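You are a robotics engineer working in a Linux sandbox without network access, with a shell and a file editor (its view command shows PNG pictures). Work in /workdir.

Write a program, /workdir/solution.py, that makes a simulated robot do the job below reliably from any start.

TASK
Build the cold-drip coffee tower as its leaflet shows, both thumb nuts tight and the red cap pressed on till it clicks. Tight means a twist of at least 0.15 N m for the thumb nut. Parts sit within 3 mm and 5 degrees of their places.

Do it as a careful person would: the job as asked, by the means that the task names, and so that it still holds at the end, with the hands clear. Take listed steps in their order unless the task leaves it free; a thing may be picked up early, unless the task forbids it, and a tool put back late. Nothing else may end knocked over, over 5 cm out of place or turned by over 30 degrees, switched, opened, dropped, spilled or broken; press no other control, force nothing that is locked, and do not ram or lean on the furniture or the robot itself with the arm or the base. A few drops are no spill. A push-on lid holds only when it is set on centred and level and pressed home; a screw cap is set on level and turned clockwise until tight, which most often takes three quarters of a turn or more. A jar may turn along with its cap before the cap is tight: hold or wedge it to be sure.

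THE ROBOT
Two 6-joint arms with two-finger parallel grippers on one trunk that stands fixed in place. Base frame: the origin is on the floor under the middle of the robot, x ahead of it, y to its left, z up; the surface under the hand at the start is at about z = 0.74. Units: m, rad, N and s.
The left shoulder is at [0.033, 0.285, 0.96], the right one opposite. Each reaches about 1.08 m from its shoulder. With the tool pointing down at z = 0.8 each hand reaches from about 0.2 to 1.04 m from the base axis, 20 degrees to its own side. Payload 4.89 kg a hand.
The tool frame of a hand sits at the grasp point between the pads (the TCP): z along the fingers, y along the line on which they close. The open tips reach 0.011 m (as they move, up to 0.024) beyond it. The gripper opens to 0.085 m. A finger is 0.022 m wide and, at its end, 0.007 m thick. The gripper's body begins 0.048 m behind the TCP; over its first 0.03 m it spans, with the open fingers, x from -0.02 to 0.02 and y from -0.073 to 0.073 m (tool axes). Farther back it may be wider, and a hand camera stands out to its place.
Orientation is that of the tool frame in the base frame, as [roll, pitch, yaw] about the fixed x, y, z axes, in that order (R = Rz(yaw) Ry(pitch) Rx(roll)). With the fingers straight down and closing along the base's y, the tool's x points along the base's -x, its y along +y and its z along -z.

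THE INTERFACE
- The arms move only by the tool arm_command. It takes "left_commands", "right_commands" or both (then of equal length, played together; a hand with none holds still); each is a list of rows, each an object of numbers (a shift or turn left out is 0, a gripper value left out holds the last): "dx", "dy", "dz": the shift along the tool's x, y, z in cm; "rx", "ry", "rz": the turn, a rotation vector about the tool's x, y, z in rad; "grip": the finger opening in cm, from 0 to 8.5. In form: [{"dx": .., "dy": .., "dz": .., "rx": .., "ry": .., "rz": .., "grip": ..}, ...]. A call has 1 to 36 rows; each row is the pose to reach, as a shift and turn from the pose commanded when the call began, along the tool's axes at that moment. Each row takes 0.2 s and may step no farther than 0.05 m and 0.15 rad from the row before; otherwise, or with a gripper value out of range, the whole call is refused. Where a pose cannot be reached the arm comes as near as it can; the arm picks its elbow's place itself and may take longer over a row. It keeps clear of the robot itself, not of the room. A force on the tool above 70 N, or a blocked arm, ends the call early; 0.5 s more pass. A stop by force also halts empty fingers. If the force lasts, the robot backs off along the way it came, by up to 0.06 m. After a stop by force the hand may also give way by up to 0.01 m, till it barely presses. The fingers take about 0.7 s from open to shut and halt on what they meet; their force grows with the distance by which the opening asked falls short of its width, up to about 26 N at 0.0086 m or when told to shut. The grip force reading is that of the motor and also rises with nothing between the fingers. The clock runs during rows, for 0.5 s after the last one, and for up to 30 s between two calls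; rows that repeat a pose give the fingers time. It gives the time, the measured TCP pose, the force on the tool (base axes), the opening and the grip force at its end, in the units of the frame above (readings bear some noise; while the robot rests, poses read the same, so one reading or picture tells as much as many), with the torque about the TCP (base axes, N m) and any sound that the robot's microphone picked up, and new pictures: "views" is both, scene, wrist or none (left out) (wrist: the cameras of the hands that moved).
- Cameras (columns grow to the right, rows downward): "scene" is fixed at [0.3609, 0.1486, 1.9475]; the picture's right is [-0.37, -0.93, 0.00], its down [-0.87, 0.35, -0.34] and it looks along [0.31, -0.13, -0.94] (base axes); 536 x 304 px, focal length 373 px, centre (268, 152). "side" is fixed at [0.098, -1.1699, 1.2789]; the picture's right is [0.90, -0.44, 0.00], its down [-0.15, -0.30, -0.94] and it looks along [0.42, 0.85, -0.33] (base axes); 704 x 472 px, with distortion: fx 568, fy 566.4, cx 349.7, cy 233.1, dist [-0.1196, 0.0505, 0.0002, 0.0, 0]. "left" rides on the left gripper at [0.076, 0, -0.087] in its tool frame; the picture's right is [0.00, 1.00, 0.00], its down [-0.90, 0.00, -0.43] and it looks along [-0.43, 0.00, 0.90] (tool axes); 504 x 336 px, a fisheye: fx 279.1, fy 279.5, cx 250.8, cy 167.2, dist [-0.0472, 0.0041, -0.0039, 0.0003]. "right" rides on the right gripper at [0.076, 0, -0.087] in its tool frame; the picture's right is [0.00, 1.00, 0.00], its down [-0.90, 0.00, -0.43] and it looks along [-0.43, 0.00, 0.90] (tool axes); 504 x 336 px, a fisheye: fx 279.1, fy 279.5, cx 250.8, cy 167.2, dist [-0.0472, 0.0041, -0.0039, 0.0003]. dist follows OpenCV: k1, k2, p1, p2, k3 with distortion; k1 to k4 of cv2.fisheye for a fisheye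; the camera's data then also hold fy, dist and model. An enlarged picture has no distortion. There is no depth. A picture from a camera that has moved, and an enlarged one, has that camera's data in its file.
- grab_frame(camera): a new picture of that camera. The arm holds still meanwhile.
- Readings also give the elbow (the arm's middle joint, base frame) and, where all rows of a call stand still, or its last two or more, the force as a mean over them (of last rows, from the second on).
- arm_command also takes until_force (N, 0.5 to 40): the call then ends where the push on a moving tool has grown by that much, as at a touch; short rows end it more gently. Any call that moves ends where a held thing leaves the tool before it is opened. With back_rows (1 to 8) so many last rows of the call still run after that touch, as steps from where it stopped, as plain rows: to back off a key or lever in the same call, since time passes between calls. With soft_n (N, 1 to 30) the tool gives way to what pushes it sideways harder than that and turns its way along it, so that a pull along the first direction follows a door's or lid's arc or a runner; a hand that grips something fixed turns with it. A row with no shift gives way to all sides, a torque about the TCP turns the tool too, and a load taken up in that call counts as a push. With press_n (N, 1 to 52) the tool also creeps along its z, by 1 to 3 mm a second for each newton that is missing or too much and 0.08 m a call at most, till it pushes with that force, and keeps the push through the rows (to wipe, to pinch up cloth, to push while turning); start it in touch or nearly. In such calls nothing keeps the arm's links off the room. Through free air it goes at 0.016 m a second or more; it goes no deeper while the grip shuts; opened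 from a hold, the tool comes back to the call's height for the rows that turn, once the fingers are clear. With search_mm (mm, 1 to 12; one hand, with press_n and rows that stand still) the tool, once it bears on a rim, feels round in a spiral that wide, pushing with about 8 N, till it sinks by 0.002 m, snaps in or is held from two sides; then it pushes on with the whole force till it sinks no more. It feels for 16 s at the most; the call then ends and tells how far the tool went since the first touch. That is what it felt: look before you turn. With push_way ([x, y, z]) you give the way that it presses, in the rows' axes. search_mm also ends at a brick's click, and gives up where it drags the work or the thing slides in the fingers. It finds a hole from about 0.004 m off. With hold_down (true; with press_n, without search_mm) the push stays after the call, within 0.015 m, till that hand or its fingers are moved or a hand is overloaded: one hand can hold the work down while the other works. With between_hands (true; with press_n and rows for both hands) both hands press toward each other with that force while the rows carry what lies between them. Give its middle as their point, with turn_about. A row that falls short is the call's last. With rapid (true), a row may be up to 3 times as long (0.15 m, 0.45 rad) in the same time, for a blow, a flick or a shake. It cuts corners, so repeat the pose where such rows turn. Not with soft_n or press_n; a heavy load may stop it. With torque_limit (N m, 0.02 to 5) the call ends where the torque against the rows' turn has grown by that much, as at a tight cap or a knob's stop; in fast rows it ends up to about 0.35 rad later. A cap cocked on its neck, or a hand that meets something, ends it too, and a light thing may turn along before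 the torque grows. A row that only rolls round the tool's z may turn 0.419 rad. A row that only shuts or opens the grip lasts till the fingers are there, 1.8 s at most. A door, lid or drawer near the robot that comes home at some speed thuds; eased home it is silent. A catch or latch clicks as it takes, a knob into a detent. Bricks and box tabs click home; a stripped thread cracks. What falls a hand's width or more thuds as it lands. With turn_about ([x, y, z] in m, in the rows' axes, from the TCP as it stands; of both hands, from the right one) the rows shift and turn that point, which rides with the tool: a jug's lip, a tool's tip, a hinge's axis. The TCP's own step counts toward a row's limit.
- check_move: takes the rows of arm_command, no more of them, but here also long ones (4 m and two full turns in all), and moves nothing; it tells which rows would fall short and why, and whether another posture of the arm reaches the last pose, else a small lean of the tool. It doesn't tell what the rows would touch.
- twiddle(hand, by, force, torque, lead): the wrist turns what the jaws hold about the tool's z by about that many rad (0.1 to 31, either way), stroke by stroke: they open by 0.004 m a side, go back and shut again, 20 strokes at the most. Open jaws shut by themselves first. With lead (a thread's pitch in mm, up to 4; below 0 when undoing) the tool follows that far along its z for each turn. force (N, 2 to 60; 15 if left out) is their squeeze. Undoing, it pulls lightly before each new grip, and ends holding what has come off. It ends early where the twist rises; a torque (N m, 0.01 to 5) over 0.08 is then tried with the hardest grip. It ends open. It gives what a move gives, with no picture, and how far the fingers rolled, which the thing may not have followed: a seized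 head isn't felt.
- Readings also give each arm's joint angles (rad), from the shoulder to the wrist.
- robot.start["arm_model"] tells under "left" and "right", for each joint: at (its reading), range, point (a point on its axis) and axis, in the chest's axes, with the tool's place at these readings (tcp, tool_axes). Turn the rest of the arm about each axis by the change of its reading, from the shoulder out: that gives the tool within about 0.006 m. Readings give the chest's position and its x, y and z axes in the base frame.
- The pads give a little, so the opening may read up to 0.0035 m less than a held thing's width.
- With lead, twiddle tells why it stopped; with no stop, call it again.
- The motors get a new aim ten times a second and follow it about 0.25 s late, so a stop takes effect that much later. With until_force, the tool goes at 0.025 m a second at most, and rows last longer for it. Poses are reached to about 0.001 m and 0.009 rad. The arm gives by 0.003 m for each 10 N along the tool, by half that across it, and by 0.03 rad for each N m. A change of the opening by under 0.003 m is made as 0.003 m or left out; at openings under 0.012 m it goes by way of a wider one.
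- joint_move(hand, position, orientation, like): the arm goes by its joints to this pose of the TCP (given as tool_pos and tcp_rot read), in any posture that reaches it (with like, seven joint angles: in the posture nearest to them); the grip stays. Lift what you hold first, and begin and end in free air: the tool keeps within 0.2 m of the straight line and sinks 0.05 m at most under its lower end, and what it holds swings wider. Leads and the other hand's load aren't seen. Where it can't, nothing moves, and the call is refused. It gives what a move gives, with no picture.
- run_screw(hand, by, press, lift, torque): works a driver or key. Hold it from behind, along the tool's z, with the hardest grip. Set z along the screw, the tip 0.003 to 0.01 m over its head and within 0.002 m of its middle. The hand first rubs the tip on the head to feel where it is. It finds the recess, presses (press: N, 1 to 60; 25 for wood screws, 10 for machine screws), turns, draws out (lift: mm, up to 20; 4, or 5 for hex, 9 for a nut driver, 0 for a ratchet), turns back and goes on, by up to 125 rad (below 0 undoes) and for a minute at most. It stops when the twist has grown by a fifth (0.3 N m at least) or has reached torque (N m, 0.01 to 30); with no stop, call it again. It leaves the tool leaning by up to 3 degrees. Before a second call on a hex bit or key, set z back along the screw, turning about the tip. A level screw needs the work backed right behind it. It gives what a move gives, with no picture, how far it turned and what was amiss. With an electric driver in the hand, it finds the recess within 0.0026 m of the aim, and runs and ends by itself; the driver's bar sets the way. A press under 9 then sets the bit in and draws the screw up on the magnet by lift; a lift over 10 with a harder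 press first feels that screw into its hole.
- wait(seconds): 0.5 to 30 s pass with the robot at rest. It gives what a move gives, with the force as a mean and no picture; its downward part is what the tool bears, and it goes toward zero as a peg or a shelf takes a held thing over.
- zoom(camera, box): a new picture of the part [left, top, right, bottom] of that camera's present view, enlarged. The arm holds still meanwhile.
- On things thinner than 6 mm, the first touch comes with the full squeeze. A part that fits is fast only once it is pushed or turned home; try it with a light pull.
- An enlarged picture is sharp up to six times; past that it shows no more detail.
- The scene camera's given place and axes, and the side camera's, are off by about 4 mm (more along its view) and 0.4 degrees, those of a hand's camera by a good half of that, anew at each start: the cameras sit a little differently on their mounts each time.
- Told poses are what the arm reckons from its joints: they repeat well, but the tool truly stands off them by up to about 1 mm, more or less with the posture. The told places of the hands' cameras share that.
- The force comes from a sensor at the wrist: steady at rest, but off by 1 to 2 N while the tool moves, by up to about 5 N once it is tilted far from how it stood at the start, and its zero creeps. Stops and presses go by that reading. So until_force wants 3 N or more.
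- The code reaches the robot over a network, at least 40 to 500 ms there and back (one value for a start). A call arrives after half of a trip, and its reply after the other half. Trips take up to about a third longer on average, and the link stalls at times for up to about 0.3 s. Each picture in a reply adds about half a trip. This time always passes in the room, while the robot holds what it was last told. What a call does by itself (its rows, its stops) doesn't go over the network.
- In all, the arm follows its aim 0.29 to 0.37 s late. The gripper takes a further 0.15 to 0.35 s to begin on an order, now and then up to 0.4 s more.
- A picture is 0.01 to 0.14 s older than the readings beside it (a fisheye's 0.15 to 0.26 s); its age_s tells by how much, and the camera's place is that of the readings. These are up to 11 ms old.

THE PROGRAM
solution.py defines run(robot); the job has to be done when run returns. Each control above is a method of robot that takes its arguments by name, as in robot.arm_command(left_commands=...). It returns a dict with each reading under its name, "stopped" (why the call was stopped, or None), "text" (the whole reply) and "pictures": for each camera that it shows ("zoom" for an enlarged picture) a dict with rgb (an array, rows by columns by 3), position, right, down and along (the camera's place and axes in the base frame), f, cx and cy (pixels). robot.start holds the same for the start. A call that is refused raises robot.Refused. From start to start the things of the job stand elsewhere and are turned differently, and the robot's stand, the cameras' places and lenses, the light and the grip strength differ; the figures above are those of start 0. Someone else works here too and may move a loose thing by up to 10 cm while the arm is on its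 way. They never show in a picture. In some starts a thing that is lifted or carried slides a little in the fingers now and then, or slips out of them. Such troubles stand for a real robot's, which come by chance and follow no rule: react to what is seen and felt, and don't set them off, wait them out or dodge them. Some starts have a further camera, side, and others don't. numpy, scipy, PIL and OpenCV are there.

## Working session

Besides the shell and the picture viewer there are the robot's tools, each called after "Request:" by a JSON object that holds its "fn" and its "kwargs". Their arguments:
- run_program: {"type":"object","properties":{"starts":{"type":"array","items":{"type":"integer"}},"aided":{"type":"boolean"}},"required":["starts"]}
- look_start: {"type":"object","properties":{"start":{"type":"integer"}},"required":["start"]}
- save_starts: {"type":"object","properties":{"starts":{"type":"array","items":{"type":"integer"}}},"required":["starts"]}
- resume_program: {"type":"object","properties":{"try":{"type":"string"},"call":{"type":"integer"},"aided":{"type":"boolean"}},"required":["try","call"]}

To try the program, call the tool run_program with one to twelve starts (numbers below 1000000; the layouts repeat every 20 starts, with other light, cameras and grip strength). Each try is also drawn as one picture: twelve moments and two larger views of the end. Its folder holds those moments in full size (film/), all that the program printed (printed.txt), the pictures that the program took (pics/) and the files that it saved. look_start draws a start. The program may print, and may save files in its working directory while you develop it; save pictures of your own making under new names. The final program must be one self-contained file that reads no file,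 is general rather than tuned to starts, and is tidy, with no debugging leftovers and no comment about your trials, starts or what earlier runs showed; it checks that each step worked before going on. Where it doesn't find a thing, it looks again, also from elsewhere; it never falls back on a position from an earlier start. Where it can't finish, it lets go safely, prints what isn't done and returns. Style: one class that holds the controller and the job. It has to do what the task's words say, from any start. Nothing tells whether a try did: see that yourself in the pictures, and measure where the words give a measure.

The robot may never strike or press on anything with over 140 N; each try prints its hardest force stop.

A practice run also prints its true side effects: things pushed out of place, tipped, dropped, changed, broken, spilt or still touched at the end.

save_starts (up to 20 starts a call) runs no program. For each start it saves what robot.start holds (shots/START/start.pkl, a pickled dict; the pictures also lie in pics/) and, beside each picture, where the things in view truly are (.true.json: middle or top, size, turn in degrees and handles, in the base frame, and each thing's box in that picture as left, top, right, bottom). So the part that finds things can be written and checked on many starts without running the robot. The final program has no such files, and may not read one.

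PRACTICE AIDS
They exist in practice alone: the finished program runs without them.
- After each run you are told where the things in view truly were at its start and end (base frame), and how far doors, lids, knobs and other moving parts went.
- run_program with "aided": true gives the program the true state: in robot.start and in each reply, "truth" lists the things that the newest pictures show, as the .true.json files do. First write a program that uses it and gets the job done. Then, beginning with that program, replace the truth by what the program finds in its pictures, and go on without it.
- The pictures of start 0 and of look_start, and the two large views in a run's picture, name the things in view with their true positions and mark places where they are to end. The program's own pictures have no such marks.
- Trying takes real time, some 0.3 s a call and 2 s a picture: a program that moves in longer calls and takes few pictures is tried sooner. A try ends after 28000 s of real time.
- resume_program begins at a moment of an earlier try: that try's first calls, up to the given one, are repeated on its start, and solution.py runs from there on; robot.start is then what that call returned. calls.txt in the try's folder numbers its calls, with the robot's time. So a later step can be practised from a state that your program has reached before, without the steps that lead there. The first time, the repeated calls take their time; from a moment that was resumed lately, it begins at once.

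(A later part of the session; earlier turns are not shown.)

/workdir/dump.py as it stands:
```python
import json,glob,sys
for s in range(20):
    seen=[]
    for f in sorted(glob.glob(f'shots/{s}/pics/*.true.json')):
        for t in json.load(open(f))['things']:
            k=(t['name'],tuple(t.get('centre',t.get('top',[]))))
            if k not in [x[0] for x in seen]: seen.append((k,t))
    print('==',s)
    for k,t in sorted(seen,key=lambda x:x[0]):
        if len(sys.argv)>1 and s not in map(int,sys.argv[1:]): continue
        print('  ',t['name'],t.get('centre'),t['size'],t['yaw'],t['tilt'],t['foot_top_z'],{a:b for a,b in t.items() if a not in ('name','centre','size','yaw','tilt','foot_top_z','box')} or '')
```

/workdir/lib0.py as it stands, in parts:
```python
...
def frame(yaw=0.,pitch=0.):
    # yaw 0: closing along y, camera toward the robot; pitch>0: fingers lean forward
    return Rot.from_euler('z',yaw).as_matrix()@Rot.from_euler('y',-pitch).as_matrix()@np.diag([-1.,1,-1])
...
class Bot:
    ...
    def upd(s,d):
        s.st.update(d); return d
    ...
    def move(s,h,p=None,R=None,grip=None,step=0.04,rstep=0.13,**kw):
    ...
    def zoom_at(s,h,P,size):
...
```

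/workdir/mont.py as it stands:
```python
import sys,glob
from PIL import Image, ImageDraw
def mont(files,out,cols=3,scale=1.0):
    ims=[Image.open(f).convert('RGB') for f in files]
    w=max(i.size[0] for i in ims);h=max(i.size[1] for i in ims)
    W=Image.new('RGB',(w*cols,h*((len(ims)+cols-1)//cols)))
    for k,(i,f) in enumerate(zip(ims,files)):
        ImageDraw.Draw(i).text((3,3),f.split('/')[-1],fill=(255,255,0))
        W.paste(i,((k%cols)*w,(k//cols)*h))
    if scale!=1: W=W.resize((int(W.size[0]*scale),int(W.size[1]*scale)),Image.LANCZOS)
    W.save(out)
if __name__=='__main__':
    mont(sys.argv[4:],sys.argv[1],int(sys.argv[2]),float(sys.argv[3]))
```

Request:
{"fn": "run_program", "kwargs": {"starts": [2,3]}}

```text
start 2: the program ran to its end; ended at 42 s after 37 calls; force stops 0; side effects: none; picture: runs/007_start2/film.png
truly, at the start (base frame, m): drip tower base middle [0.63, 0.096, 0.763], turned -90.0 degrees; small carafe middle [0.762, 0.511, 0.784], turned -57.0 degrees; drip collar middle [0.56, 0.345, 0.753], turned -90.0 degrees; lower post middle [0.79, -0.13, 0.815], turned -90.0 degrees; upper post middle [0.79, -0.25, 0.805], turned -90.0 degrees; lower post middle [0.79, -0.19, 0.815], turned -90.0 degrees; upper post middle [0.79, -0.31, 0.805], turned -90.0 degrees; dark shelf middle [0.71, -0.215, 0.758], turned -90.0 degrees; pale shelf middle [0.618, -0.215, 0.758], turned -90.0 degrees; amber grounds glass middle [0.778, 0.385, 0.788], turned -90.0 degrees; stone filter middle [0.675, 0.487, 0.773], turned -90.0 degrees; drip spreader middle [0.569, 0.507, 0.754], turned 128.0 degrees; blue water glass middle [0.68, 0.397, 0.795], turned -90.0 degrees; drip valve middle [0.725, 0.32, 0.809], turned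 -90.0 degrees; tank lid middle [0.585, 0.415, 0.753], turned -90.0 degrees; thumb nut middle [0.536, -0.124, 0.752], turned -44.0 degrees
truly, at the end (base frame, m): drip tower base middle [0.63, 0.096, 0.763], turned -90.0 degrees; small carafe middle [0.762, 0.511, 0.784], turned -57.0 degrees; drip collar middle [0.56, 0.345, 0.753], turned -90.0 degrees; lower post middle [0.79, -0.13, 0.815], turned -90.0 degrees; upper post middle [0.79, -0.25, 0.805], turned -90.0 degrees; lower post middle [0.79, -0.19, 0.815], turned -90.0 degrees; upper post middle [0.79, -0.31, 0.805], turned -90.0 degrees; dark shelf middle [0.71, -0.215, 0.758], turned -90.0 degrees; pale shelf middle [0.618, -0.215, 0.758], turned -90.0 degrees; amber grounds glass middle [0.778, 0.385, 0.788], turned -90.0 degrees; stone filter middle [0.675, 0.487, 0.773], turned -90.0 degrees; drip spreader middle [0.569, 0.507, 0.754], turned 128.0 degrees; blue water glass middle [0.68, 0.397, 0.795], turned -90.0 degrees; drip valve middle [0.725, 0.32, 0.809], turned -90.0 degrees; tank lid middle [0.585, 0.415, 0.753], turned -90.0 degrees; thumb nut middle [0.536, -0.124, 0.752], turned -44.0 degrees
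] err [0.5  0.15 0.  ] rot [ 1.91  0.59 -2.  ] [0.284, 0.539, 0.0, 1.377, 1.915, 1.573, -0.014]
[1.5  0.75 0.  ] err [0.2  0.15 0.  ] rot [ 1.91  0.59 -2.  ] [0.284, 0.539, 0.0, 1.377, 1.915, 1.573, -0.014]
[1.8  0.75 0.  ] err [0.9  0.15 0.1 ] rot [ 1.91  0.59 -2.  ] [0.284, 0.541, 0.0, 1.374, 1.913, 1.573, -0.014]
[ 1.8   0.75 15.  ] err [ 0.9  -0.75  0.  ] rot [ 1.91  0.59 -2.  ] [0.283, 0.529, 0.0, 1.353, 1.88, 1.573, -0.016] [ 75.18   0.24 -87.65] [-431.7     0.32  902.04] [  -1.89 1000.1    -1.2 ]
[1.8  0.75 0.  ] err [ 0.9  -0.55  0.6 ] rot [ 1.91  0.59 -2.  ] [0.283, 0.541, 0.0, 1.374, 1.913, 1.573, -0.016] [ 75.09   0.53 -87.55] [-431.29    0.35  902.24] [  -1.86 1000.     -1.2 ]
[ 1.8   0.75 15.  ] err [ 0.1  -0.15  0.  ] rot [ 1.91  0.59 -2.  ] [0.284, 0.527, 0.0, 1.354, 1.881, 1.573, -0.016] [ 75.43   0.11 -87.85] [-431.63    0.45  902.04] [ -1.73 999.94  -1.2 ]
[1.8  0.75 0.  ] err [-0.   -0.45  0.5 ] rot [ 1.91  0.59 -2.  ] [0.284, 0.539, 0.0, 1.375, 1.913, 1.573, -0.016] [ 75.31   0.49 -87.55] [-431.26    0.25  902.24] [ -1.54 999.99  -1.  ]
[ 1.8   0.75 15.  ] err [ 0.3  -0.35  0.2 ] rot [ 2.5  -1.32 -2.  ] [0.284, 0.527, 0.0, 1.354, 1.881, 1.573, -0.016] [ 75.42   0.26 -87.8 ] [-429.84    0.13  902.9 ] [ -1.95 999.97  -1.09]
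[1.8  0.75 0.  ] err [ 0.3  -0.35  0.2 ] rot [ 1.91  0.59 -2.  ] [0.284, 0.539, 0.0, 1.375, 1.915, 1.573, -0.016] [ 75.59   0.26 -87.55] [-431.16    0.28  902.34] [ -1.95 999.97  -1.3 ]
[1.8  3.75 0.  ] err [ 0.2  -0.05  0.  ] rot [ 1.91  0.59 -2.  ] [0.288, 0.543, 0.0, 1.372, 1.913, 1.573, -0.01]
[1.8  0.95 0.  ] err [-0.   -0.45 -0.1 ] rot [ 1.91  0.59 -2.  ] [0.284, 0.539, 0.0, 1.377, 1.915, 1.573, -0.016]
[1.8  3.95 0.  ] err [ 1.   -0.55  0.3 ] rot [ 1.91  0.59 -2.  ] [0.288, 0.545, 0.0, 1.368, 1.911, 1.573, -0.01]
[1.8  1.15 0.  ] err [1.   0.25 0.1 ] rot [ 1.91  0.59 -2.  ] [0.284, 0.543, 0.0, 1.372, 1.913, 1.573, -0.014]
[1.8  4.15 0.  ] err [ 1.1  -0.25  0.4 ] rot [ 1.91  0.59 -2.  ] [0.288, 0.545, 0.0, 1.368, 1.911, 1.573, -0.01]
[1.8  1.35 0.  ] err [ 0.9  -0.55  0.  ] rot [ 1.91  0.59 -2.  ] [0.284, 0.541, 0.0, 1.374, 1.913, 1.573, -0.016]
[ 1.8   1.35 -5.  ] err [ 1.   -0.35  0.5 ] rot [ 1.91  0.59 -2.  ] [0.284, 0.546, 0.0, 1.379, 1.923, 1.573, -0.014]
[  1.8    1.35 -10.  ] err [ 1.3  -0.15  0.8 ] rot [ 1.91  0.59 -2.  ] [0.284, 0.55, 0.0, 1.384, 1.934, 1.573, -0.014]
[  1.8    1.35 -15.  ] err [ 0.5  -0.05  0.4 ] rot [ 1.91  0.59 -2.  ] [0.284, 0.553, 0.0, 1.395, 1.946, 1.573, -0.014]
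32.14783835411072

start 3: the program ran to its end; ended at 45 s after 37 calls; force stops 0; side effects: none; picture: runs/007_start3/film.png
truly, at the start (base frame, m): drip tower base middle [0.779, 0.003, 0.763], turned -85.0 degrees; small carafe middle [0.892, 0.391, 0.784], turned -96.0 degrees; drip collar middle [0.697, 0.26, 0.753], turned -90.0 degrees; lower post middle [0.89, -0.23, 0.815], turned -90.0 degrees; upper post middle [0.89, -0.35, 0.805], turned -90.0 degrees; lower post middle [0.89, -0.29, 0.815], turned -90.0 degrees; upper post middle [0.89, -0.41, 0.805], turned -90.0 degrees; dark shelf middle [0.81, -0.315, 0.758], turned -90.0 degrees; pale shelf middle [0.718, -0.315, 0.758], turned -90.0 degrees; amber grounds glass middle [0.94, 0.272, 0.788], turned -73.0 degrees; stone filter middle [0.797, 0.435, 0.773], turned -47.0 degrees; drip spreader middle [0.713, 0.402, 0.754], turned -90.0 degrees; blue water glass middle [0.817, 0.311, 0.795], turned -90.0 degrees; drip valve middle [0.862, 0.234, 0.809], turned -90.0 degrees; tank lid middle [0.722, 0.33, 0.753], turned -90.0 degrees; thumb nut middle [0.634, -0.23, 0.752], turned 28.0 degrees
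truly, at the end (base frame, m): drip tower base middle [0.779, 0.003, 0.763], turned -85.0 degrees; small carafe middle [0.892, 0.391, 0.784], turned -96.0 degrees; drip collar middle [0.697, 0.26, 0.753], turned -90.0 degrees; lower post middle [0.89, -0.23, 0.815], turned -90.0 degrees; upper post middle [0.89, -0.35, 0.805], turned -90.0 degrees; lower post middle [0.89, -0.29, 0.815], turned -90.0 degrees; upper post middle [0.89, -0.41, 0.805], turned -90.0 degrees; dark shelf middle [0.81, -0.315, 0.758], turned -90.0 degrees; pale shelf middle [0.718, -0.315, 0.758], turned -90.0 degrees; amber grounds glass middle [0.94, 0.272, 0.788], turned -73.0 degrees; stone filter middle [0.797, 0.435, 0.773], turned -47.0 degrees; drip spreader middle [0.713, 0.402, 0.754], turned -90.0 degrees; blue water glass middle [0.817, 0.311, 0.795], turned -90.0 degrees; drip valve middle [0.862, 0.234, 0.809], turned -90.0 degrees; tank lid middle [0.722, 0.33, 0.753], turned -90.0 degrees; thumb nut middle [0.634, -0.23, 0.752], turned 28.0 degrees
25 -0.1 ] rot [ 4.41 -0.73 -2.01] [0.284, 0.538, 0.0, 1.379, 1.916, 1.573, -0.016]
[1.5  0.75 0.  ] err [ 0.2  -0.25 -0.1 ] rot [ 4.41 -0.73 -2.01] [0.284, 0.538, 0.0, 1.379, 1.916, 1.573, -0.016]
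[1.8  0.75 0.  ] err [ 0.7  -0.65 -0.2 ] rot [ 4.41 -0.73 -2.01] [0.283, 0.539, 0.0, 1.377, 1.916, 1.573, -0.017]
[ 1.8   0.75 15.  ] err [ 0.9  -0.55 -0.2 ] rot [ 5.   -2.64 -2.01] [0.283, 0.529, 0.0, 1.354, 1.883, 1.573, -0.017] [ 75.34  -0.42 -87.7 ] [-430.34    1.33  902.7 ] [  0.81 999.98  -0.99]
[1.8  0.75 0.  ] err [ 0.7  -0.75 -0.2 ] rot [ 4.41 -0.73 -2.01] [0.283, 0.539, 0.0, 1.377, 1.915, 1.573, -0.017] [ 75.36  -0.26 -87.95] [-431.22    1.4   902.24] [   0.59 1000.02   -1.19]
[ 1.8   0.75 15.  ] err [ 0.8  -0.45 -0.4 ] rot [ 4.41 -0.73 -2.01] [0.283, 0.529, 0.0, 1.354, 1.883, 1.573, -0.017] [ 75.35  -0.57 -87.75] [-431.92    1.29  901.94] [   0.68 1000.05   -1.09]
[1.8  0.75 0.  ] err [ 0.7  -0.45  0.1 ] rot [ 4.41 -0.73 -2.01] [0.283, 0.539, 0.0, 1.375, 1.915, 1.573, -0.017] [ 75.42  -0.45 -87.55] [-431.28    1.59  902.24] [   1.   1000.04   -1.19]
[ 1.8   0.75 15.  ] err [ 0.7  -0.45 -0.4 ] rot [ 4.41 -0.73 -2.01] [0.283, 0.529, 0.0, 1.354, 1.881, 1.573, -0.017] [ 75.32  -0.48 -87.65] [-431.93    0.97  901.94] [  0.81 999.98  -0.79]
[1.8  0.75 0.  ] err [ 0.5  -0.45  0.1 ] rot [ 4.41 -0.73 -2.01] [0.283, 0.539, 0.0, 1.377, 1.915, 1.573, -0.017] [ 75.07  -0.34 -87.85] [-431.32    1.37  902.24] [   1.   1000.04   -0.99]
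[1.8  3.75 0.  ] err [ 1.1  -0.25  0.4 ] rot [ 4.41 -0.73 -2.01] [0.288, 0.543, 0.0, 1.37, 1.913, 1.573, -0.012]
[1.8  0.95 0.  ] err [ 0.7  -0.05  0.  ] rot [ 4.41 -0.73 -2.01] [0.284, 0.541, 0.0, 1.375, 1.915, 1.573, -0.016]
[1.8  3.95 0.  ] err [ 0.6  -0.75  0.  ] rot [ 4.41 -0.73 -2.01] [0.288, 0.543, 0.0, 1.372, 1.913, 1.573, -0.012]
[1.8  1.15 0.  ] err [ 0.6  -0.35 -0.1 ] rot [ 4.41 -0.73 -2.01] [0.284, 0.541, 0.0, 1.375, 1.915, 1.573, -0.016]
[1.8  4.15 0.  ] err [1.   0.25 0.2 ] rot [ 4.41 -0.73 -2.01] [0.29, 0.545, 0.0, 1.368, 1.913, 1.573, -0.01]
[1.8  1.35 0.  ] err [ 0.6  -0.55  0.  ] rot [ 4.41 -0.73 -2.01] [0.284, 0.539, 0.0, 1.377, 1.916, 1.573, -0.016]
[ 1.8   1.35 -5.  ] err [ 0.7  -0.45 -0.  ] rot [ 4.41 -0.73 -2.01] [0.284, 0.545, 0.0, 1.382, 1.927, 1.573, -0.016]
[  1.8    1.35 -10.  ] err [ 0.9  -0.35  0.5 ] rot [ 4.41 -0.73 -2.01] [0.284, 0.548, 0.0, 1.389, 1.936, 1.573, -0.016]
[  1.8    1.35 -15.  ] err [ 0.5  -0.45 -0.5 ] rot [ 4.41 -0.73 -2.01] [0.284, 0.553, 0.0, 1.396, 1.948, 1.573, -0.016]
33.6227753162384
```

```bash
cd /workdir; ls -l --time-style=full-iso runs/*/printed.txt | tail -3; for r in $(ls -d runs/* | tail -2); do cat $r/printed.txt | cut -c1-200; done
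```

```text
-rw-r--r-- 1 agent agent 2921 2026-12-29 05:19:25.273772883 +0000 runs/006_start2/printed.txt
-rw-r--r-- 1 agent agent 4498 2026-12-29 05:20:59.001776309 +0000 runs/007_start2/printed.txt
-rw-r--r-- 1 agent agent 4529 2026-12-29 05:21:00.445776362 +0000 runs/007_start3/printed.txt
[0.   0.25 0.  ] err [-0.1  -0.15  0.  ] rot [ 1.91  0.59 -2.  ] [0.284, 0.536, 0.0, 1.384, 1.918, 1.573, -0.016]
[0.  0.5 0. ] err [-0.1 -0.4  0. ] rot [ 1.91  0.59 -2.  ] [0.284, 0.536, 0.0, 1.384, 1.918, 1.573, -0.016]
[0.   0.75 0.  ] err [-0.1  -0.65  0.  ] rot [ 1.91  0.59 -2.  ] [0.284, 0.536, 0.0, 1.384, 1.918, 1.573, -0.016]
[0. 1. 0.] err [0.8 0.1 0.1] rot [ 1.91  0.59 -2.  ] [0.284, 0.538, 0.0, 1.379, 1.915, 1.573, -0.014]
[0.   1.25 0.  ] err [ 0.7  -0.35  0.1 ] rot [ 1.91  0.59 -2.  ] [0.284, 0.538, 0.0, 1.381, 1.916, 1.573, -0.014]
[0.  1.5 0. ] err [ 0.7 -0.6  0.1] rot [ 1.91  0.59 -2.  ] [0.284, 0.538, 0.0, 1.381, 1.916, 1.573, -0.014]
[0.   1.75 0.  ] err [0.5  0.15 0.  ] rot [ 1.91  0.59 -2.  ] [0.286, 0.538, 0.0, 1.379, 1.915, 1.573, -0.012]
[0. 2. 0.] err [ 0.5 -0.1  0. ] rot [ 1.91  0.59 -2.  ] [0.286, 0.538, 0.0, 1.379, 1.916, 1.573, -0.012]
[0.   2.25 0.  ] err [ 0.5  -0.35  0.  ] rot [ 1.91  0.59 -2.  ] [0.286, 0.538, 0.0, 1.379, 1.916, 1.573, -0.012]
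[0. 2. 0.] err [ 0.5 -0.1  0. ] rot [ 1.91  0.59 -2.  ] [0.286, 0.538, 0.0, 1.379, 1.916, 1.573, -0.012]
[0.   1.75 0.  ] err [0.5  0.15 0.  ] rot [ 1.91  0.59 -2.  ] [0.286, 0.538, 0.0, 1.379, 1.916, 1.573, -0.012]
[0.  1.5 0. ] err [0.5 0.4 0. ] rot [ 1.91  0.59 -2.  ] [0.286, 0.538, 0.0, 1.379, 1.916, 1.573, -0.012]
[0.   1.25 0.  ] err [ 0.7  -0.65  0.  ] rot [ 1.91  0.59 -2.  ] [0.284, 0.538, 0.0, 1.381, 1.916, 1.573, -0.014]
[0. 1. 0.] err [ 0.6 -0.4  0. ] rot [ 1.91  0.59 -2.  ] [0.284, 0.538, 0.0, 1.381, 1.916, 1.573, -0.014]
[0.   0.75 0.  ] err [ 0.6  -0.15  0.  ] rot [ 1.91  0.59 -2.  ] [0.284, 0.538, 0.0, 1.381, 1.916, 1.573, -0.014]
[0.3  0.75 0.  ] err [ 0.3  -0.15  0.  ] rot [ 1.91  0.59 -2.  ] [0.284, 0.538, 0.0, 1.381, 1.916, 1.573, -0.014]
[0.6  0.75 0.  ] err [-0.   -0.15  0.  ] rot [ 1.91  0.59 -2.  ] [0.284, 0.538, 0.0, 1.381, 1.916, 1.573, -0.014]
[0.9  0.75 0.  ] err [0.8  0.15 0.  ] rot [ 1.91  0.59 -2.  ] [0.284, 0.539, 0.0, 1.377, 1.915, 1.573, -0.014]
[1.2  0.75 0.  ] err [0.5  0.15 0.  ] rot [ 1.91  0.59 -2.  ] [0.284, 0.539, 0.0, 1.377, 1.915, 1.573, -0.014]
[1.5  0.75 0.  ] err [0.2  0.15 0.  ] rot [ 1.91  0.59 -2.  ] [0.284, 0.539, 0.0, 1.377, 1.915, 1.573, -0.014]
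[1.8  0.75 0.  ] err [0.9  0.15 0.1 ] rot [ 1.91  0.59 -2.  ] [0.284, 0.541, 0.0, 1.374, 1.913, 1.573, -0.014]
[ 1.8   0.75 15.  ] err [ 0.9  -0.75  0.  ] rot [ 1.91  0.59 -2.  ] [0.283, 0.529, 0.0, 1.353, 1.88, 1.573, -0.016] [ 75.18   0.24 -87.65] [-431.7     0.32  902.04] [  -1.89 1000.1    -1.2 ]
[1.8  0.75 0.  ] err [ 0.9  -0.55  0.6 ] rot [ 1.91  0.59 -2.  ] [0.283, 0.541, 0.0, 1.374, 1.913, 1.573, -0.016] [ 75.09   0.53 -87.55] [-431.29    0.35  902.24] [  -1.86 1000.     -1.2 ]
[ 1.8   0.75 15.  ] err [ 0.1  -0.15  0.  ] rot [ 1.91  0.59 -2.  ] [0.284, 0.527, 0.0, 1.354, 1.881, 1.573, -0.016] [ 75.43   0.11 -87.85] [-431.63    0.45  902.04] [ -1.73 999.94  -1.2 ]
[1.8  0.75 0.  ] err [-0.   -0.45  0.5 ] rot [ 1.91  0.59 -2.  ] [0.284, 0.539, 0.0, 1.375, 1.913, 1.573, -0.016] [ 75.31   0.49 -87.55] [-431.26    0.25  902.24] [ -1.54 999.99  -1.  ]
[ 1.8   0.75 15.  ] err [ 0.3  -0.35  0.2 ] rot [ 2.5  -1.32 -2.  ] [0.284, 0.527, 0.0, 1.354, 1.881, 1.573, -0.016] [ 75.42   0.26 -87.8 ] [-429.84    0.13  902.9 ] [ -1.95 999.97  -1.09]
[1.8  0.75 0.  ] err [ 0.3  -0.35  0.2 ] rot [ 1.91  0.59 -2.  ] [0.284, 0.539, 0.0, 1.375, 1.915, 1.573, -0.016] [ 75.59   0.26 -87.55] [-431.16    0.28  902.34] [ -1.95 999.97  -1.3 ]
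[1.8  3.75 0.  ] err [ 0.2  -0.05  0.  ] rot [ 1.91  0.59 -2.  ] [0.288, 0.543, 0.0, 1.372, 1.913, 1.573, -0.01]
[1.8  0.95 0.  ] err [-0.   -0.45 -0.1 ] rot [ 1.91  0.59 -2.  ] [0.284, 0.539, 0.0, 1.377, 1.915, 1.573, -0.016]
[1.8  3.95 0.  ] err [ 1.   -0.55  0.3 ] rot [ 1.91  0.59 -2.  ] [0.288, 0.545, 0.0, 1.368, 1.911, 1.573, -0.01]
[1.8  1.15 0.  ] err [1.   0.25 0.1 ] rot [ 1.91  0.59 -2.  ] [0.284, 0.543, 0.0, 1.372, 1.913, 1.573, -0.014]
[1.8  4.15 0.  ] err [ 1.1  -0.25  0.4 ] rot [ 1.91  0.59 -2.  ] [0.288, 0.545, 0.0, 1.368, 1.911, 1.573, -0.01]
[1.8  1.35 0.  ] err [ 0.9  -0.55  0.  ] rot [ 1.91  0.59 -2.  ] [0.284, 0.541, 0.0, 1.374, 1.913, 1.573, -0.016]
[ 1.8   1.35 -5.  ] err [ 1.   -0.35  0.5 ] rot [ 1.91  0.59 -2.  ] [0.284, 0.546, 0.0, 1.379, 1.923, 1.573, -0.014]
[  1.8    1.35 -10.  ] err [ 1.3  -0.15  0.8 ] rot [ 1.91  0.59 -2.  ] [0.284, 0.55, 0.0, 1.384, 1.934, 1.573, -0.014]
[  1.8    1.35 -15.  ] err [ 0.5  -0.05  0.4 ] rot [ 1.91  0.59 -2.  ] [0.284, 0.553, 0.0, 1.395, 1.946, 1.573, -0.014]
32.14783835411072
[0.   0.25 0.  ] err [ 0.   -0.25 -0.1 ] rot [ 4.41 -0.73 -2.01] [0.284, 0.534, 0.0, 1.384, 1.918, 1.573, -0.016]
[0.  0.5 0. ] err [ 0.  -0.5 -0.1] rot [ 4.41 -0.73 -2.01] [0.284, 0.534, 0.0, 1.384, 1.918, 1.573, -0.016]
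[0.   0.75 0.  ] err [ 0.   -0.75 -0.1 ] rot [ 4.41 -0.73 -2.01] [0.284, 0.536, 0.0, 1.384, 1.918, 1.573, -0.016]
[0. 1. 0.] err [ 0.6 -0.1 -0.2] rot [ 4.41 -0.73 -2.01] [0.284, 0.538, 0.0, 1.382, 1.916, 1.573, -0.016]
[0.   1.25 0.  ] err [ 0.6  -0.35 -0.2 ] rot [ 4.41 -0.73 -2.01] [0.284, 0.538, 0.0, 1.382, 1.918, 1.573, -0.016]
[0.  1.5 0. ] err [ 0.6 -0.6 -0.2] rot [ 4.41 -0.73 -2.01] [0.284, 0.538, 0.0, 1.382, 1.918, 1.573, -0.016]
[0.   1.75 0.  ] err [ 0.6  -0.85 -0.2 ] rot [ 4.41 -0.73 -2.01] [0.284, 0.538, 0.0, 1.382, 1.918, 1.573, -0.016]
[0. 2. 0.] err [ 0.6 -1.1 -0.2] rot [ 4.41 -0.73 -2.01] [0.284, 0.538, 0.0, 1.382, 1.918, 1.573, -0.016]
[0.   2.25 0.  ] err [ 1.   -0.55  0.  ] rot [ 4.41 -0.73 -2.01] [0.286, 0.539, 0.0, 1.379, 1.916, 1.573, -0.014]
[0. 2. 0.] err [ 1.  -0.4  0. ] rot [ 4.41 -0.73 -2.01] [0.286, 0.539, 0.0, 1.379, 1.916, 1.573, -0.014]
[0.   1.75 0.  ] err [ 0.6  -0.85 -0.2 ] rot [ 4.41 -0.73 -2.01] [0.284, 0.536, 0.0, 1.382, 1.918, 1.573, -0.016]
[0.  1.5 0. ] err [ 0.6 -0.6 -0.2] rot [ 4.41 -0.73 -2.01] [0.284, 0.538, 0.0, 1.382, 1.918, 1.573, -0.016]
[0.   1.25 0.  ] err [ 0.6  -0.35 -0.2 ] rot [ 4.41 -0.73 -2.01] [0.284, 0.538, 0.0, 1.382, 1.918, 1.573, -0.016]
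[0. 1. 0.] err [ 0.6 -0.1 -0.2] rot [ 4.41 -0.73 -2.01] [0.284, 0.538, 0.0, 1.382, 1.918, 1.573, -0.016]
[0.   0.75 0.  ] err [ 0.6   0.15 -0.2 ] rot [ 4.41 -0.73 -2.01] [0.284, 0.538, 0.0, 1.382, 1.918, 1.573, -0.016]
[0.3  0.75 0.  ] err [ 0.3   0.15 -0.2 ] rot [ 4.41 -0.73 -2.01] [0.284, 0.538, 0.0, 1.382, 1.918, 1.573, -0.016]
[0.6  0.75 0.  ] err [ 1.   -0.25 -0.1 ] rot [ 4.41 -0.73 -2.01] [0.284, 0.538, 0.0, 1.379, 1.916, 1.573, -0.016]
[0.9  0.75 0.  ] err [ 0.8  -0.25 -0.1 ] rot [ 4.41 -0.73 -2.01] [0.284, 0.538, 0.0, 1.379, 1.916, 1.573, -0.016]
[1.2  0.75 0.  ] err [ 0.5  -0.25 -0.1 ] rot [ 4.41 -0.73 -2.01] [0.284, 0.538, 0.0, 1.379, 1.916, 1.573, -0.016]
[1.5  0.75 0.  ] err [ 0.2  -0.25 -0.1 ] rot [ 4.41 -0.73 -2.01] [0.284, 0.538, 0.0, 1.379, 1.916, 1.573, -0.016]
[1.8  0.75 0.  ] err [ 0.7  -0.65 -0.2 ] rot [ 4.41 -0.73 -2.01] [0.283, 0.539, 0.0, 1.377, 1.916, 1.573, -0.017]
[ 1.8   0.75 15.  ] err [ 0.9  -0.55 -0.2 ] rot [ 5.   -2.64 -2.01] [0.283, 0.529, 0.0, 1.354, 1.883, 1.573, -0.017] [ 75.34  -0.42 -87.7 ] [-430.34    1.33  902.7 ] [  0.81 999.98  -0.99]
[1.8  0.75 0.  ] err [ 0.7  -0.75 -0.2 ] rot [ 4.41 -0.73 -2.01] [0.283, 0.539, 0.0, 1.377, 1.915, 1.573, -0.017] [ 75.36  -0.26 -87.95] [-431.22    1.4   902.24] [   0.59 1000.02   -1.19]
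[ 1.8   0.75 15.  ] err [ 0.8  -0.45 -0.4 ] rot [ 4.41 -0.73 -2.01] [0.283, 0.529, 0.0, 1.354, 1.883, 1.573, -0.017] [ 75.35  -0.57 -87.75] [-431.92    1.29  901.94] [   0.68 1000.05   -1.09]
[1.8  0.75 0.  ] err [ 0.7  -0.45  0.1 ] rot [ 4.41 -0.73 -2.01] [0.283, 0.539, 0.0, 1.375, 1.915, 1.573, -0.017] [ 75.42  -0.45 -87.55] [-431.28    1.59  902.24] [   1.   1000.04   -1.19]
[ 1.8   0.75 15.  ] err [ 0.7  -0.45 -0.4 ] rot [ 4.41 -0.73 -2.01] [0.283, 0.529, 0.0, 1.354, 1.881, 1.573, -0.017] [ 75.32  -0.48 -87.65] [-431.93    0.97  901.94] [  0.81 999.98  -0.79]
[1.8  0.75 0.  ] err [ 0.5  -0.45  0.1 ] rot [ 4.41 -0.73 -2.01] [0.283, 0.539, 0.0, 1.377, 1.915, 1.573, -0.017] [ 75.07  -0.34 -87.85] [-431.32    1.37  902.24] [   1.   1000.04   -0.99]
[1.8  3.75 0.  ] err [ 1.1  -0.25  0.4 ] rot [ 4.41 -0.73 -2.01] [0.288, 0.543, 0.0, 1.37, 1.913, 1.573, -0.012]
[1.8  0.95 0.  ] err [ 0.7  -0.05  0.  ] rot [ 4.41 -0.73 -2.01] [0.284, 0.541, 0.0, 1.375, 1.915, 1.573, -0.016]
[1.8  3.95 0.  ] err [ 0.6  -0.75  0.  ] rot [ 4.41 -0.73 -2.01] [0.288, 0.543, 0.0, 1.372, 1.913, 1.573, -0.012]
[1.8  1.15 0.  ] err [ 0.6  -0.35 -0.1 ] rot [ 4.41 -0.73 -2.01] [0.284, 0.541, 0.0, 1.375, 1.915, 1.573, -0.016]
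[1.8  4.15 0.  ] err [1.   0.25 0.2 ] rot [ 4.41 -0.73 -2.01] [0.29, 0.545, 0.0, 1.368, 1.913, 1.573, -0.01]
[1.8  1.35 0.  ] err [ 0.6  -0.55  0.  ] rot [ 4.41 -0.73 -2.01] [0.284, 0.539, 0.0, 1.377, 1.916, 1.573, -0.016]
[ 1.8   1.35 -5.  ] err [ 0.7  -0.45 -0.  ] rot [ 4.41 -0.73 -2.01] [0.284, 0.545, 0.0, 1.382, 1.927, 1.573, -0.016]
[  1.8    1.35 -10.  ] err [ 0.9  -0.35  0.5 ] rot [ 4.41 -0.73 -2.01] [0.284, 0.548, 0.0, 1.389, 1.936, 1.573, -0.016]
[  1.8    1.35 -15.  ] err [ 0.5  -0.45 -0.5 ] rot [ 4.41 -0.73 -2.01] [0.284, 0.553, 0.0, 1.396, 1.948, 1.573, -0.016]
33.6227753162384
```

```bash
cd /workdir; df -h . | tail -1; du -sh runs
cat lib0.py > solution.py; cat >> solution.py <<'E'
class Cnt:
    def __init__(s,r): s.r=r; s.n=0; s.start=r.start; s.f=open('log.txt','w')
    def __getattr__(s,k):
        def f(**kw):
            s.n+=1; return getattr(s.r,k)(**kw)
        return f
    def log(s,*a): print(s.n,*a,file=s.f,flush=True)
def run(robot):
    r=Cnt(robot); b=Bot(r)
    def L(h,o,tag=''): r.log(tag,o['time'],o[h+'_tool_pos'],o[h+'_tcp_rot'],o[h+'_wrist_force'],o[h+'_torque'],o[h+'_grip_width'],o[h+'_grasp_force'],o['stopped'],'|',o['text'].split('chest axes')[1][56:].replace('\n',' '))
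    G=dict(collar=([0.56,0.345,0.753],0.775,0.065,0),spreader=([0.569,0.507,0.754],0.775,0.068,1.57),lid=([0.585,0.415,0.753],0.774,0.07,1.57),
       blue=([0.68,0.397,0.795],0.84,0.075,0),amber=([0.778,0.385,0.788],0.826,0.075,0),carafe=([0.762,0.511,0.784],0.826,0.07,0),valve=([0.725,0.32,0.809],0.868,0.03,0),filter=([0.675,0.487,0.773],0.812,0.03,0))
    W=dict(lower=([0.79,-0.13,0.815],0.856,0.04,0),upper=([0.79,-0.25,0.805],0.846,0.04,0),nut=([0.536,-0.124,0.752],0.772,0.04,0),dark=([0.71,-0.215,0.758],0.771,0.075,1.57),pale=([0.618,-0.215,0.758],0.771,0.075,1.57))
    if robot.start['left_tool_pos'][0]==0.5249: h,g,sg,T='left','right',1,G
    else: h,g,sg,T='right','left',-1,W
    if h=='right':
        T={k:([P[0],P[1],P[2]],z,w,y) for k,(P,z,w,y) in T.items()}
        T['nut']=([0.546,-0.108,0.752],0.772,0.04,0); del T['pale']
        T['cap']=None
    b.move(h,[0.6,sg*0.3,1.03],frame(0,0))
    b.move(g,[0.6,-sg*0.25,1.05],frame(sg*1.57,0.5))
    b.move(g,[0.6,-sg*0.03,1.03],frame(sg*1.5708,1.127))
    for k,v in T.items():
        if v is None: continue
        P,z,w,y=v; P=np.array(P); sz=0.14 if k in('blue','amber','valve','lower','upper','carafe') else 0.2 if k=='dark' else 0.08 if k!='nut' else 0.045
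        top=max(0.95,z+0.09)
        b.move(h,[P[0]+0.03,P[1],top],frame(0,0),grip=w); b.zoom_at(h,P,sz); r.log('SHOT',k,'above')
        b.move(h,[P[0]-0.05,P[1],top],frame(0,0)); b.zoom_at(h,P,sz); r.log('SHOT',k,'oblique')
        b.move(h,[P[0],P[1],top],frame(y,0))
        L(h,b.move(h,[P[0],P[1],z+0.02]),k)
        L(h,b.move(h,[P[0],P[1],z],until_force=6),'down')
        L(h,b.move(h,grip=0),'shut')
        L(h,b.move(h,[P[0],P[1],z+0.03],step=0.005),'lift')
        L(h,b.move(h,[P[0],P[1],1.03]),'lift')
        S=np.array([0.6,sg*0.14,1.0+(z-P[2])])
        L(h,b.move(h,S,frame(sg*1.5708*0+0,0)),'show'); L(h,b.upd(r.wait(seconds=1)),'w')
        b.zoom_at(h,S-[0,0,(z-P[2])*0.6],0.13 if sz>0.1 else sz); r.log('SHOT',k,'own')
        b.zoom_at(g,[0.6,sg*0.14,1.0],sz*1.2); r.log('SHOT',k,'side')
        foot=z-0.744 if k!='dark' else z-0.752
        R=Rot.from_euler('x',-sg*0.7).as_matrix()@frame(0,0)
        S2=np.array([0.6,sg*0.14,1.0])-R[:,2]*foot
        b.move(h,S2,R); b.zoom_at(g,[0.6,sg*0.14,1.0],0.075 if k!='dark' else 0.2); r.log('SHOT',k,'under')
        b.move(h,[0.6,sg*0.25,1.05],frame(0,0))
        b.move(h,[P[0],P[1],1.0],frame(y,0))
        L(h,b.move(h,[P[0],P[1],z+0.03]),'back')
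        L(h,b.move(h,[P[0],P[1],z-0.004],until_force=6),'put')
        L(h,b.move(h,grip=w),'open')
        b.move(h,[P[0],P[1],top])
E
```

```text
/dev/vda        252G  1.5G   80G   2% /
51M	runs
```

Request:
{"fn": "run_program", "kwargs": {"starts": [2,0]}}

```text
start 2: the program ran to its end; ended at 266 s after 179 calls; force stops 0; side effects: none; picture: runs/008_start2/film.png
truly, at the start (base frame, m): drip tower base middle [0.63, 0.096, 0.763], turned -90.0 degrees; small carafe middle [0.762, 0.511, 0.784], turned -57.0 degrees; drip collar middle [0.56, 0.345, 0.753], turned -90.0 degrees; lower post middle [0.79, -0.13, 0.815], turned -90.0 degrees; upper post middle [0.79, -0.25, 0.805], turned -90.0 degrees; lower post middle [0.79, -0.19, 0.815], turned -90.0 degrees; upper post middle [0.79, -0.31, 0.805], turned -90.0 degrees; dark shelf middle [0.71, -0.215, 0.758], turned -90.0 degrees; pale shelf middle [0.618, -0.215, 0.758], turned -90.0 degrees; amber grounds glass middle [0.778, 0.385, 0.788], turned -90.0 degrees; stone filter middle [0.675, 0.487, 0.773], turned -90.0 degrees; drip spreader middle [0.569, 0.507, 0.754], turned 128.0 degrees; blue water glass middle [0.68, 0.397, 0.795], turned -90.0 degrees; drip valve middle [0.725, 0.32, 0.809], turned -90.0 degrees; tank lid middle [0.585, 0.415, 0.753], turned -90.0 degrees; thumb nut middle [0.536, -0.124, 0.752], turned -44.0 degrees
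truly, at the end (base frame, m): drip tower base middle [0.63, 0.096, 0.763], turned -90.0 degrees; small carafe middle [0.762, 0.511, 0.784], turned -56.0 degrees; drip collar middle [0.56, 0.345, 0.753], turned -90.0 degrees; lower post middle [0.79, -0.13, 0.815], turned -90.0 degrees; upper post middle [0.79, -0.25, 0.805], turned -90.0 degrees; lower post middle [0.79, -0.19, 0.815], turned -90.0 degrees; upper post middle [0.79, -0.31, 0.805], turned -90.0 degrees; dark shelf middle [0.71, -0.215, 0.758], turned -90.0 degrees; pale shelf middle [0.618, -0.215, 0.758], turned -90.0 degrees; amber grounds glass middle [0.778, 0.385, 0.788], turned -90.0 degrees; stone filter middle [0.675, 0.487, 0.773], turned -96.0 degrees; drip spreader middle [0.569, 0.507, 0.754], turned 125.0 degrees; blue water glass middle [0.681, 0.397, 0.795], turned -90.0 degrees; drip valve middle [0.725, 0.32, 0.809], turned -90.0 degrees; tank lid middle [0.627, 0.361, 0.753], turned -90.0 degrees; thumb nut middle [0.536, -0.124, 0.752], turned -44.0 degrees

start 0: the program ran to its end; ended at 139 s after 91 calls; force stops 0; side effects: none; picture: runs/008_start0/film.png
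truly, at the start (base frame, m): drip tower base middle [0.616, 0.105, 0.763], turned -84.0 degrees; small carafe middle [0.784, 0.509, 0.784], turned 71.0 degrees; drip collar middle [0.56, 0.345, 0.753], turned -90.0 degrees; lower post middle [0.79, -0.13, 0.815], turned -90.0 degrees; upper post middle [0.79, -0.25, 0.805], turned -90.0 degrees; lower post middle [0.79, -0.19, 0.815], turned -90.0 degrees; upper post middle [0.79, -0.31, 0.805], turned -90.0 degrees; dark shelf middle [0.71, -0.215, 0.758], turned -90.0 degrees; pale shelf middle [0.568, -0.358, 0.756], turned 9.0 degrees; amber grounds glass middle [0.778, 0.385, 0.788], turned -90.0 degrees; stone filter middle [0.675, 0.487, 0.773], turned -90.0 degrees; drip spreader middle [0.574, 0.518, 0.755], turned -88.0 degrees; blue water glass middle [0.66, 0.568, 0.791], turned -95.0 degrees; drip valve middle [0.725, 0.32, 0.809], turned -90.0 degrees; tank lid middle [0.571, 0.438, 0.753], turned -88.0 degrees; thumb nut middle [0.546, -0.108, 0.752], turned 104.0 degrees
truly, at the end (base frame, m): drip tower base middle [0.616, 0.105, 0.763], turned -84.0 degrees; small carafe middle [0.784, 0.509, 0.784], turned 71.0 degrees; drip collar middle [0.56, 0.345, 0.753], turned -90.0 degrees; lower post middle [0.79, -0.13, 0.815], turned -90.0 degrees; upper post middle [0.79, -0.25, 0.805], turned -90.0 degrees; lower post middle [0.79, -0.19, 0.815], turned -91.0 degrees; upper post middle [0.789, -0.31, 0.805], turned -90.0 degrees; dark shelf middle [0.709, -0.214, 0.758], turned -90.0 degrees; pale shelf middle [0.567, -0.358, 0.756], turned 9.0 degrees; amber grounds glass middle [0.778, 0.385, 0.788], turned -90.0 degrees; stone filter middle [0.675, 0.487, 0.773], turned -90.0 degrees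; drip spreader middle [0.574, 0.518, 0.755], turned -88.0 degrees; blue water glass middle [0.66, 0.568, 0.791], turned -95.0 degrees; drip valve middle [0.725, 0.32, 0.809], turned -90.0 degrees; tank lid middle [0.571, 0.438, 0.753], turned -88.0 degrees; thumb nut middle [0.545, -0.106, 0.752], turned 113.0 degrees
```

```bash
cd /workdir; grep -v SHOT runs/008_start2/log.txt | grep -E "shut|down|put| w " | cut -c1-190; grep -v SHOT runs/008_start0/log.txt | grep -E "shut|down|put| w "| cut -c1-190
cat > shots.py <<'E'
def shots(run):
    out={}
    for l in open(f'{run}/log.txt'):
        w=l.split()
        if w[1]=='SHOT': out[tuple(w[2:])]=f'{run}/pics/{int(w[0]):03d}_zoom.png'
    return out
E
python3 - <<'E'
from shots import *; from mont import mont
S={**shots('runs/008_start2'),**shots('runs/008_start0')}
ks=['collar','spreader','lid','blue','amber','carafe','valve','filter','lower','upper','nut','dark']
mont([S[k,'side'] for k in ks],'pics/m.png',4,0.9)
mont([S[k,'under'] for k in ks],'pics/m2.png',4,0.75)
mont([S[k,'own'] for k in ks],'pics/m3.png',4,0.75)
E
```

```text
10 down 14.1 [0.5607, 0.3449, 0.7757] [-3.141, -0.002, 3.141] [0.2, -0.4, 0.8] [0.08, 0.01, 0.03] 0.0653 0.0 None | 
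11 shut 16.4 [0.5605, 0.3449, 0.7765] [3.14, -0.002, 3.141] [0.1, -0.3, 3.3] [0.04, 0.05, 0.01] 0.0428 33.3 None | .0]]
15 w 24.1 [0.6001, 0.1402, 1.021] [-3.141, -0.002, 3.141] [0.1, 0.7, -0.1] [-0.1, 0.04, 0.03] 0.0425 33.0 None | 
23 put 33.8 [0.5606, 0.3449, 0.7762] [-3.14, 0.002, 3.134] [0.3, 0.3, 0.5] [-0.05, 0.0, 0.04] 0.0425 32.7 stopped in row 1 (left hand): the force on the tool changed by as much as was asked;
32 down 47.0 [0.5687, 0.5067, 0.7748] [3.136, 0.0, -1.569] [0.9, 0.0, 0.1] [0.02, 0.13, 0.04] 0.0685 0.1 None | 
33 shut 49.0 [0.5686, 0.5067, 0.7749] [3.136, 0.0, -1.569] [0.9, -0.5, 0.3] [0.09, 0.14, 0.04] 0.0555 34.1 None | 
37 w 58.1 [0.5992, 0.1393, 1.0215] [3.14, 0.003, 3.14] [0.1, 0.1, -0.3] [-0.01, 0.03, 0.02] 0.0553 32.1 None | 
45 put 69.9 [0.5692, 0.5073, 0.7748] [3.14, -0.002, -1.566] [0.1, 0.4, 0.9] [-0.04, 0.01, 0.03] 0.0553 32.9 stopped in row 1 (left hand): the force on the tool changed by as much as was aske
54 down 84.9 [0.5851, 0.4144, 0.7745] [-3.141, 0.002, -1.572] [0.1, 0.4, 0.3] [-0.05, 0.04, 0.03] 0.0712 0.1 None | 
55 shut 86.7 [0.5851, 0.4143, 0.7745] [-3.141, 0.002, -1.572] [0.1, 0.2, -0.3] [-0.02, 0.03, 0.04] 0.0 27.3 None | 
59 w 95.6 [0.601, 0.1409, 1.0222] [-3.138, -0.002, -3.14] [-0.1, 0.5, -0.4] [-0.09, -0.01, 0.03] 0.0 26.6 None | 
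67 put 107.3 [0.5849, 0.4153, 0.7697] [3.136, 0.007, -1.572] [-0.5, -0.6, -0.2] [0.09, -0.07, 0.03] 0.0 27.3 None | 
76 down 120.0 [0.6796, 0.3971, 0.8407] [3.14, 0.0, -3.142] [0.3, -0.3, 0.2] [0.02, 0.04, 0.04] 0.0747 0.0 None | 
77 shut 122.1 [0.6796, 0.3972, 0.8408] [3.14, 0.0, -3.142] [0.4, 0.1, 0.3] [-0.01, 0.05, 0.04] 0.056 34.0 None | 
81 w 129.6 [0.601, 0.1398, 1.0442] [3.14, 0.0, -3.142] [-0.2, 0.2, -1.8] [-0.02, -0.03, 0.03] 0.056 33.4 None | 
89 put 139.8 [0.6803, 0.3971, 0.8407] [-3.14, 0.005, -3.134] [0.0, 0.0, 0.7] [-0.02, -0.05, 0.04] 0.056 32.7 stopped in row 1 (left hand): the force on the tool changed by as much as was ask
98 down 149.7 [0.7777, 0.3849, 0.8258] [3.136, -0.002, -3.138] [0.0, 0.4, -0.1] [-0.04, -0.01, 0.04] 0.0752 0.1 None | 
99 shut 152.0 [0.7776, 0.3849, 0.8259] [3.136, -0.002, -3.138] [0.0, 0.6, 0.4] [-0.06, -0.01, 0.04] 0.056 33.5 None | 
103 w 159.9 [0.5995, 0.1405, 1.0382] [3.136, -0.002, -3.138] [0.6, 0.9, -1.2] [-0.12, 0.09, 0.03] 0.056 33.6 None | 
111 put 170.4 [0.7776, 0.3848, 0.826] [3.14, -0.004, -3.138] [0.2, -0.8, 0.2] [0.08, 0.0, 0.03] 0.056 33.5 stopped in row 1 (left hand): the force on the tool changed by as much as was asked
120 down 180.9 [0.7617, 0.5115, 0.8258] [3.141, -0.002, -3.14] [0.7, 0.1, 0.2] [0.0, 0.11, 0.03] 0.07 0.0 None | 
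121 shut 183.2 [0.7619, 0.5114, 0.8266] [3.141, 0.0, -3.14] [1.2, -0.7, 2.1] [0.18, 0.21, -0.01] 0.0473 33.6 None | 0001, 1.0]]
125 w 191.5 [0.6, 0.1395, 1.0434] [-3.14, 0.0, -3.138] [0.4, -0.3, -0.8] [0.03, 0.06, 0.01] 0.0473 33.3 None | 
133 put 202.2 [0.7626, 0.5112, 0.8268] [3.142, 0.003, 3.14] [0.6, 0.0, 0.4] [0.01, 0.03, 0.04] 0.0473 33.5 stopped in row 1 (left hand): the force on the tool changed by as much as was asked
142 down 213.0 [0.7247, 0.3205, 0.8674] [3.141, -0.005, 3.14] [1.2, -0.6, 0.3] [0.08, 0.17, 0.03] 0.0305 0.0 None | 
143 shut 214.5 [0.7247, 0.3205, 0.8675] [3.141, -0.005, 3.14] [1.3, -0.3, 0.4] [0.03, 0.17, 0.02] 0.008 33.3 None | 
147 w 221.8 [0.6003, 0.1399, 1.0582] [-3.136, 0.006, 3.141] [0.2, 0.7, -1.4] [-0.07, 0.04, 0.02] 0.008 34.3 None | 
155 put 231.8 [0.7255, 0.32, 0.8675] [-3.138, -0.005, 3.136] [0.1, 0.1, 1.5] [0.01, 0.04, 0.02] 0.008 33.8 stopped in row 1 (left hand): the force on the tool changed by as much as was asked
164 down 242.2 [0.6745, 0.4873, 0.8118] [3.141, 0.0, 3.142] [0.7, -0.1, -0.2] [0.03, 0.11, 0.02] 0.0295 0.0 None | 
165 shut 243.7 [0.6745, 0.4873, 0.8118] [3.141, 0.0, 3.142] [0.6, -0.1, -0.1] [0.04, 0.09, 0.02] 0.0127 33.6 None | 
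169 w 252.0 [0.6012, 0.1398, 1.0388] [3.141, 0.0, 3.142] [0.5, 0.0, 0.0] [0.0, 0.08, 0.0] 0.0127 33.4 None | 
177 put 262.6 [0.6749, 0.4871, 0.8112] [3.138, 0.002, -3.139] [0.4, 0.4, 0.2] [-0.05, 0.02, 0.04] 0.0127 33.9 stopped in row 1 (left hand): the force on the tool changed by as much as was as
10 down 15.2 [0.7906, -0.1299, 0.8565] [3.14, -0.007, -3.14] [0.2, -0.1, 0.2] [0.02, 0.02, 0.0] 0.04 0.0 None | 
11 shut 16.8 [0.7906, -0.1299, 0.8564] [3.138, -0.007, -3.14] [0.1, 0.0, 0.1] [0.02, 0.04, 0.02] 0.024 25.9 None | 
15 w 24.1 [0.6001, -0.1403, 1.0403] [3.142, 0.003, -3.142] [-0.5, -0.1, -0.9] [0.04, -0.05, 0.01] 0.024 26.1 None | 
23 put 35.0 [0.7903, -0.1301, 0.8563] [-3.14, 0.0, -3.14] [0.3, -0.1, 0.8] [0.03, 0.0, 0.0] 0.024 25.6 stopped in row 1 (right hand): the force on the tool changed by as much as was asked; t
32 down 46.1 [0.7897, -0.2505, 0.8461] [3.142, -0.002, -3.14] [0.3, 0.6, 0.7] [-0.05, 0.03, -0.01] 0.0404 1.1 None | 
33 shut 47.9 [0.7898, -0.2504, 0.8457] [-3.138, -0.004, -3.14] [-0.3, 0.4, -0.5] [-0.06, -0.02, 0.0] 0.024 26.1 None | 
37 w 55.5 [0.5997, -0.1403, 1.0406] [-3.136, 0.0, -3.14] [-0.3, 0.2, -1.1] [-0.02, -0.04, -0.02] 0.024 25.6 None | 
45 put 66.5 [0.7899, -0.2502, 0.8453] [-3.138, 0.002, 3.142] [0.0, 0.5, 0.4] [-0.06, 0.01, 0.0] 0.024 25.8 stopped in row 1 (right hand): the force on the tool changed by as much as was aske
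54 down 78.0 [0.5456, -0.1079, 0.7757] [3.136, 0.0, 3.14] [0.4, -0.8, 0.8] [0.05, 0.02, -0.01] 0.04 0.1 stopped in row 1 (right hand): the force on the tool changed by as much as was asked; 
55 shut 79.7 [0.5457, -0.1077, 0.7762] [3.136, 0.0, 3.14] [0.3, 0.1, 1.5] [0.12, 0.04, 0.0] 0.024 25.6 None | 
59 w 86.7 [0.6001, -0.1394, 1.0189] [-3.14, 0.0, -3.138] [-0.6, 0.2, -0.5] [-0.02, -0.08, 0.0] 0.024 25.6 None | 
67 put 97.5 [0.5453, -0.1077, 0.7756] [-3.14, 0.0, -3.14] [0.3, -0.1, 1.0] [0.05, -0.01, 0.0] 0.024 25.4 stopped in row 1 (right hand): the force on the tool changed by as much as was asked;
76 down 111.6 [0.7097, -0.215, 0.7708] [3.136, 0.0, -1.572] [0.1, -0.2, 0.0] [0.04, 0.02, 0.0] 0.0752 0.1 None | 
77 shut 113.7 [0.7096, -0.215, 0.7709] [3.138, 0.0, -1.572] [-0.3, -0.4, -0.1] [0.07, -0.04, 0.0] 0.058 25.7 None | 
81 w 123.1 [0.6002, -0.14, 1.0126] [-3.138, 0.003, -3.136] [-0.7, -0.2, -1.2] [0.05, -0.11, -0.01] 0.058 25.6 None | 
89 put 135.6 [0.7094, -0.2149, 0.7709] [-3.142, 0.004, -1.574] [-0.4, -0.1, 1.3] [0.06, -0.02, 0.0] 0.058 25.4 stopped in row 1 (right hand): the force on the tool changed by as much as was Traceback (most recent call last):
  File "<stdin>", line 4, in <module>
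  File "/workdir/mont.py", line 4, in mont
    ims=[Image.open(f).convert('RGB') for f in files]
         ~~~~~~~~~~^^^
    fp = builtins.open(filename, "rb")
FileNotFoundError: [Errno 2] No such file or directory: 'runs/008_start2/pics/017_zoom.png'
```

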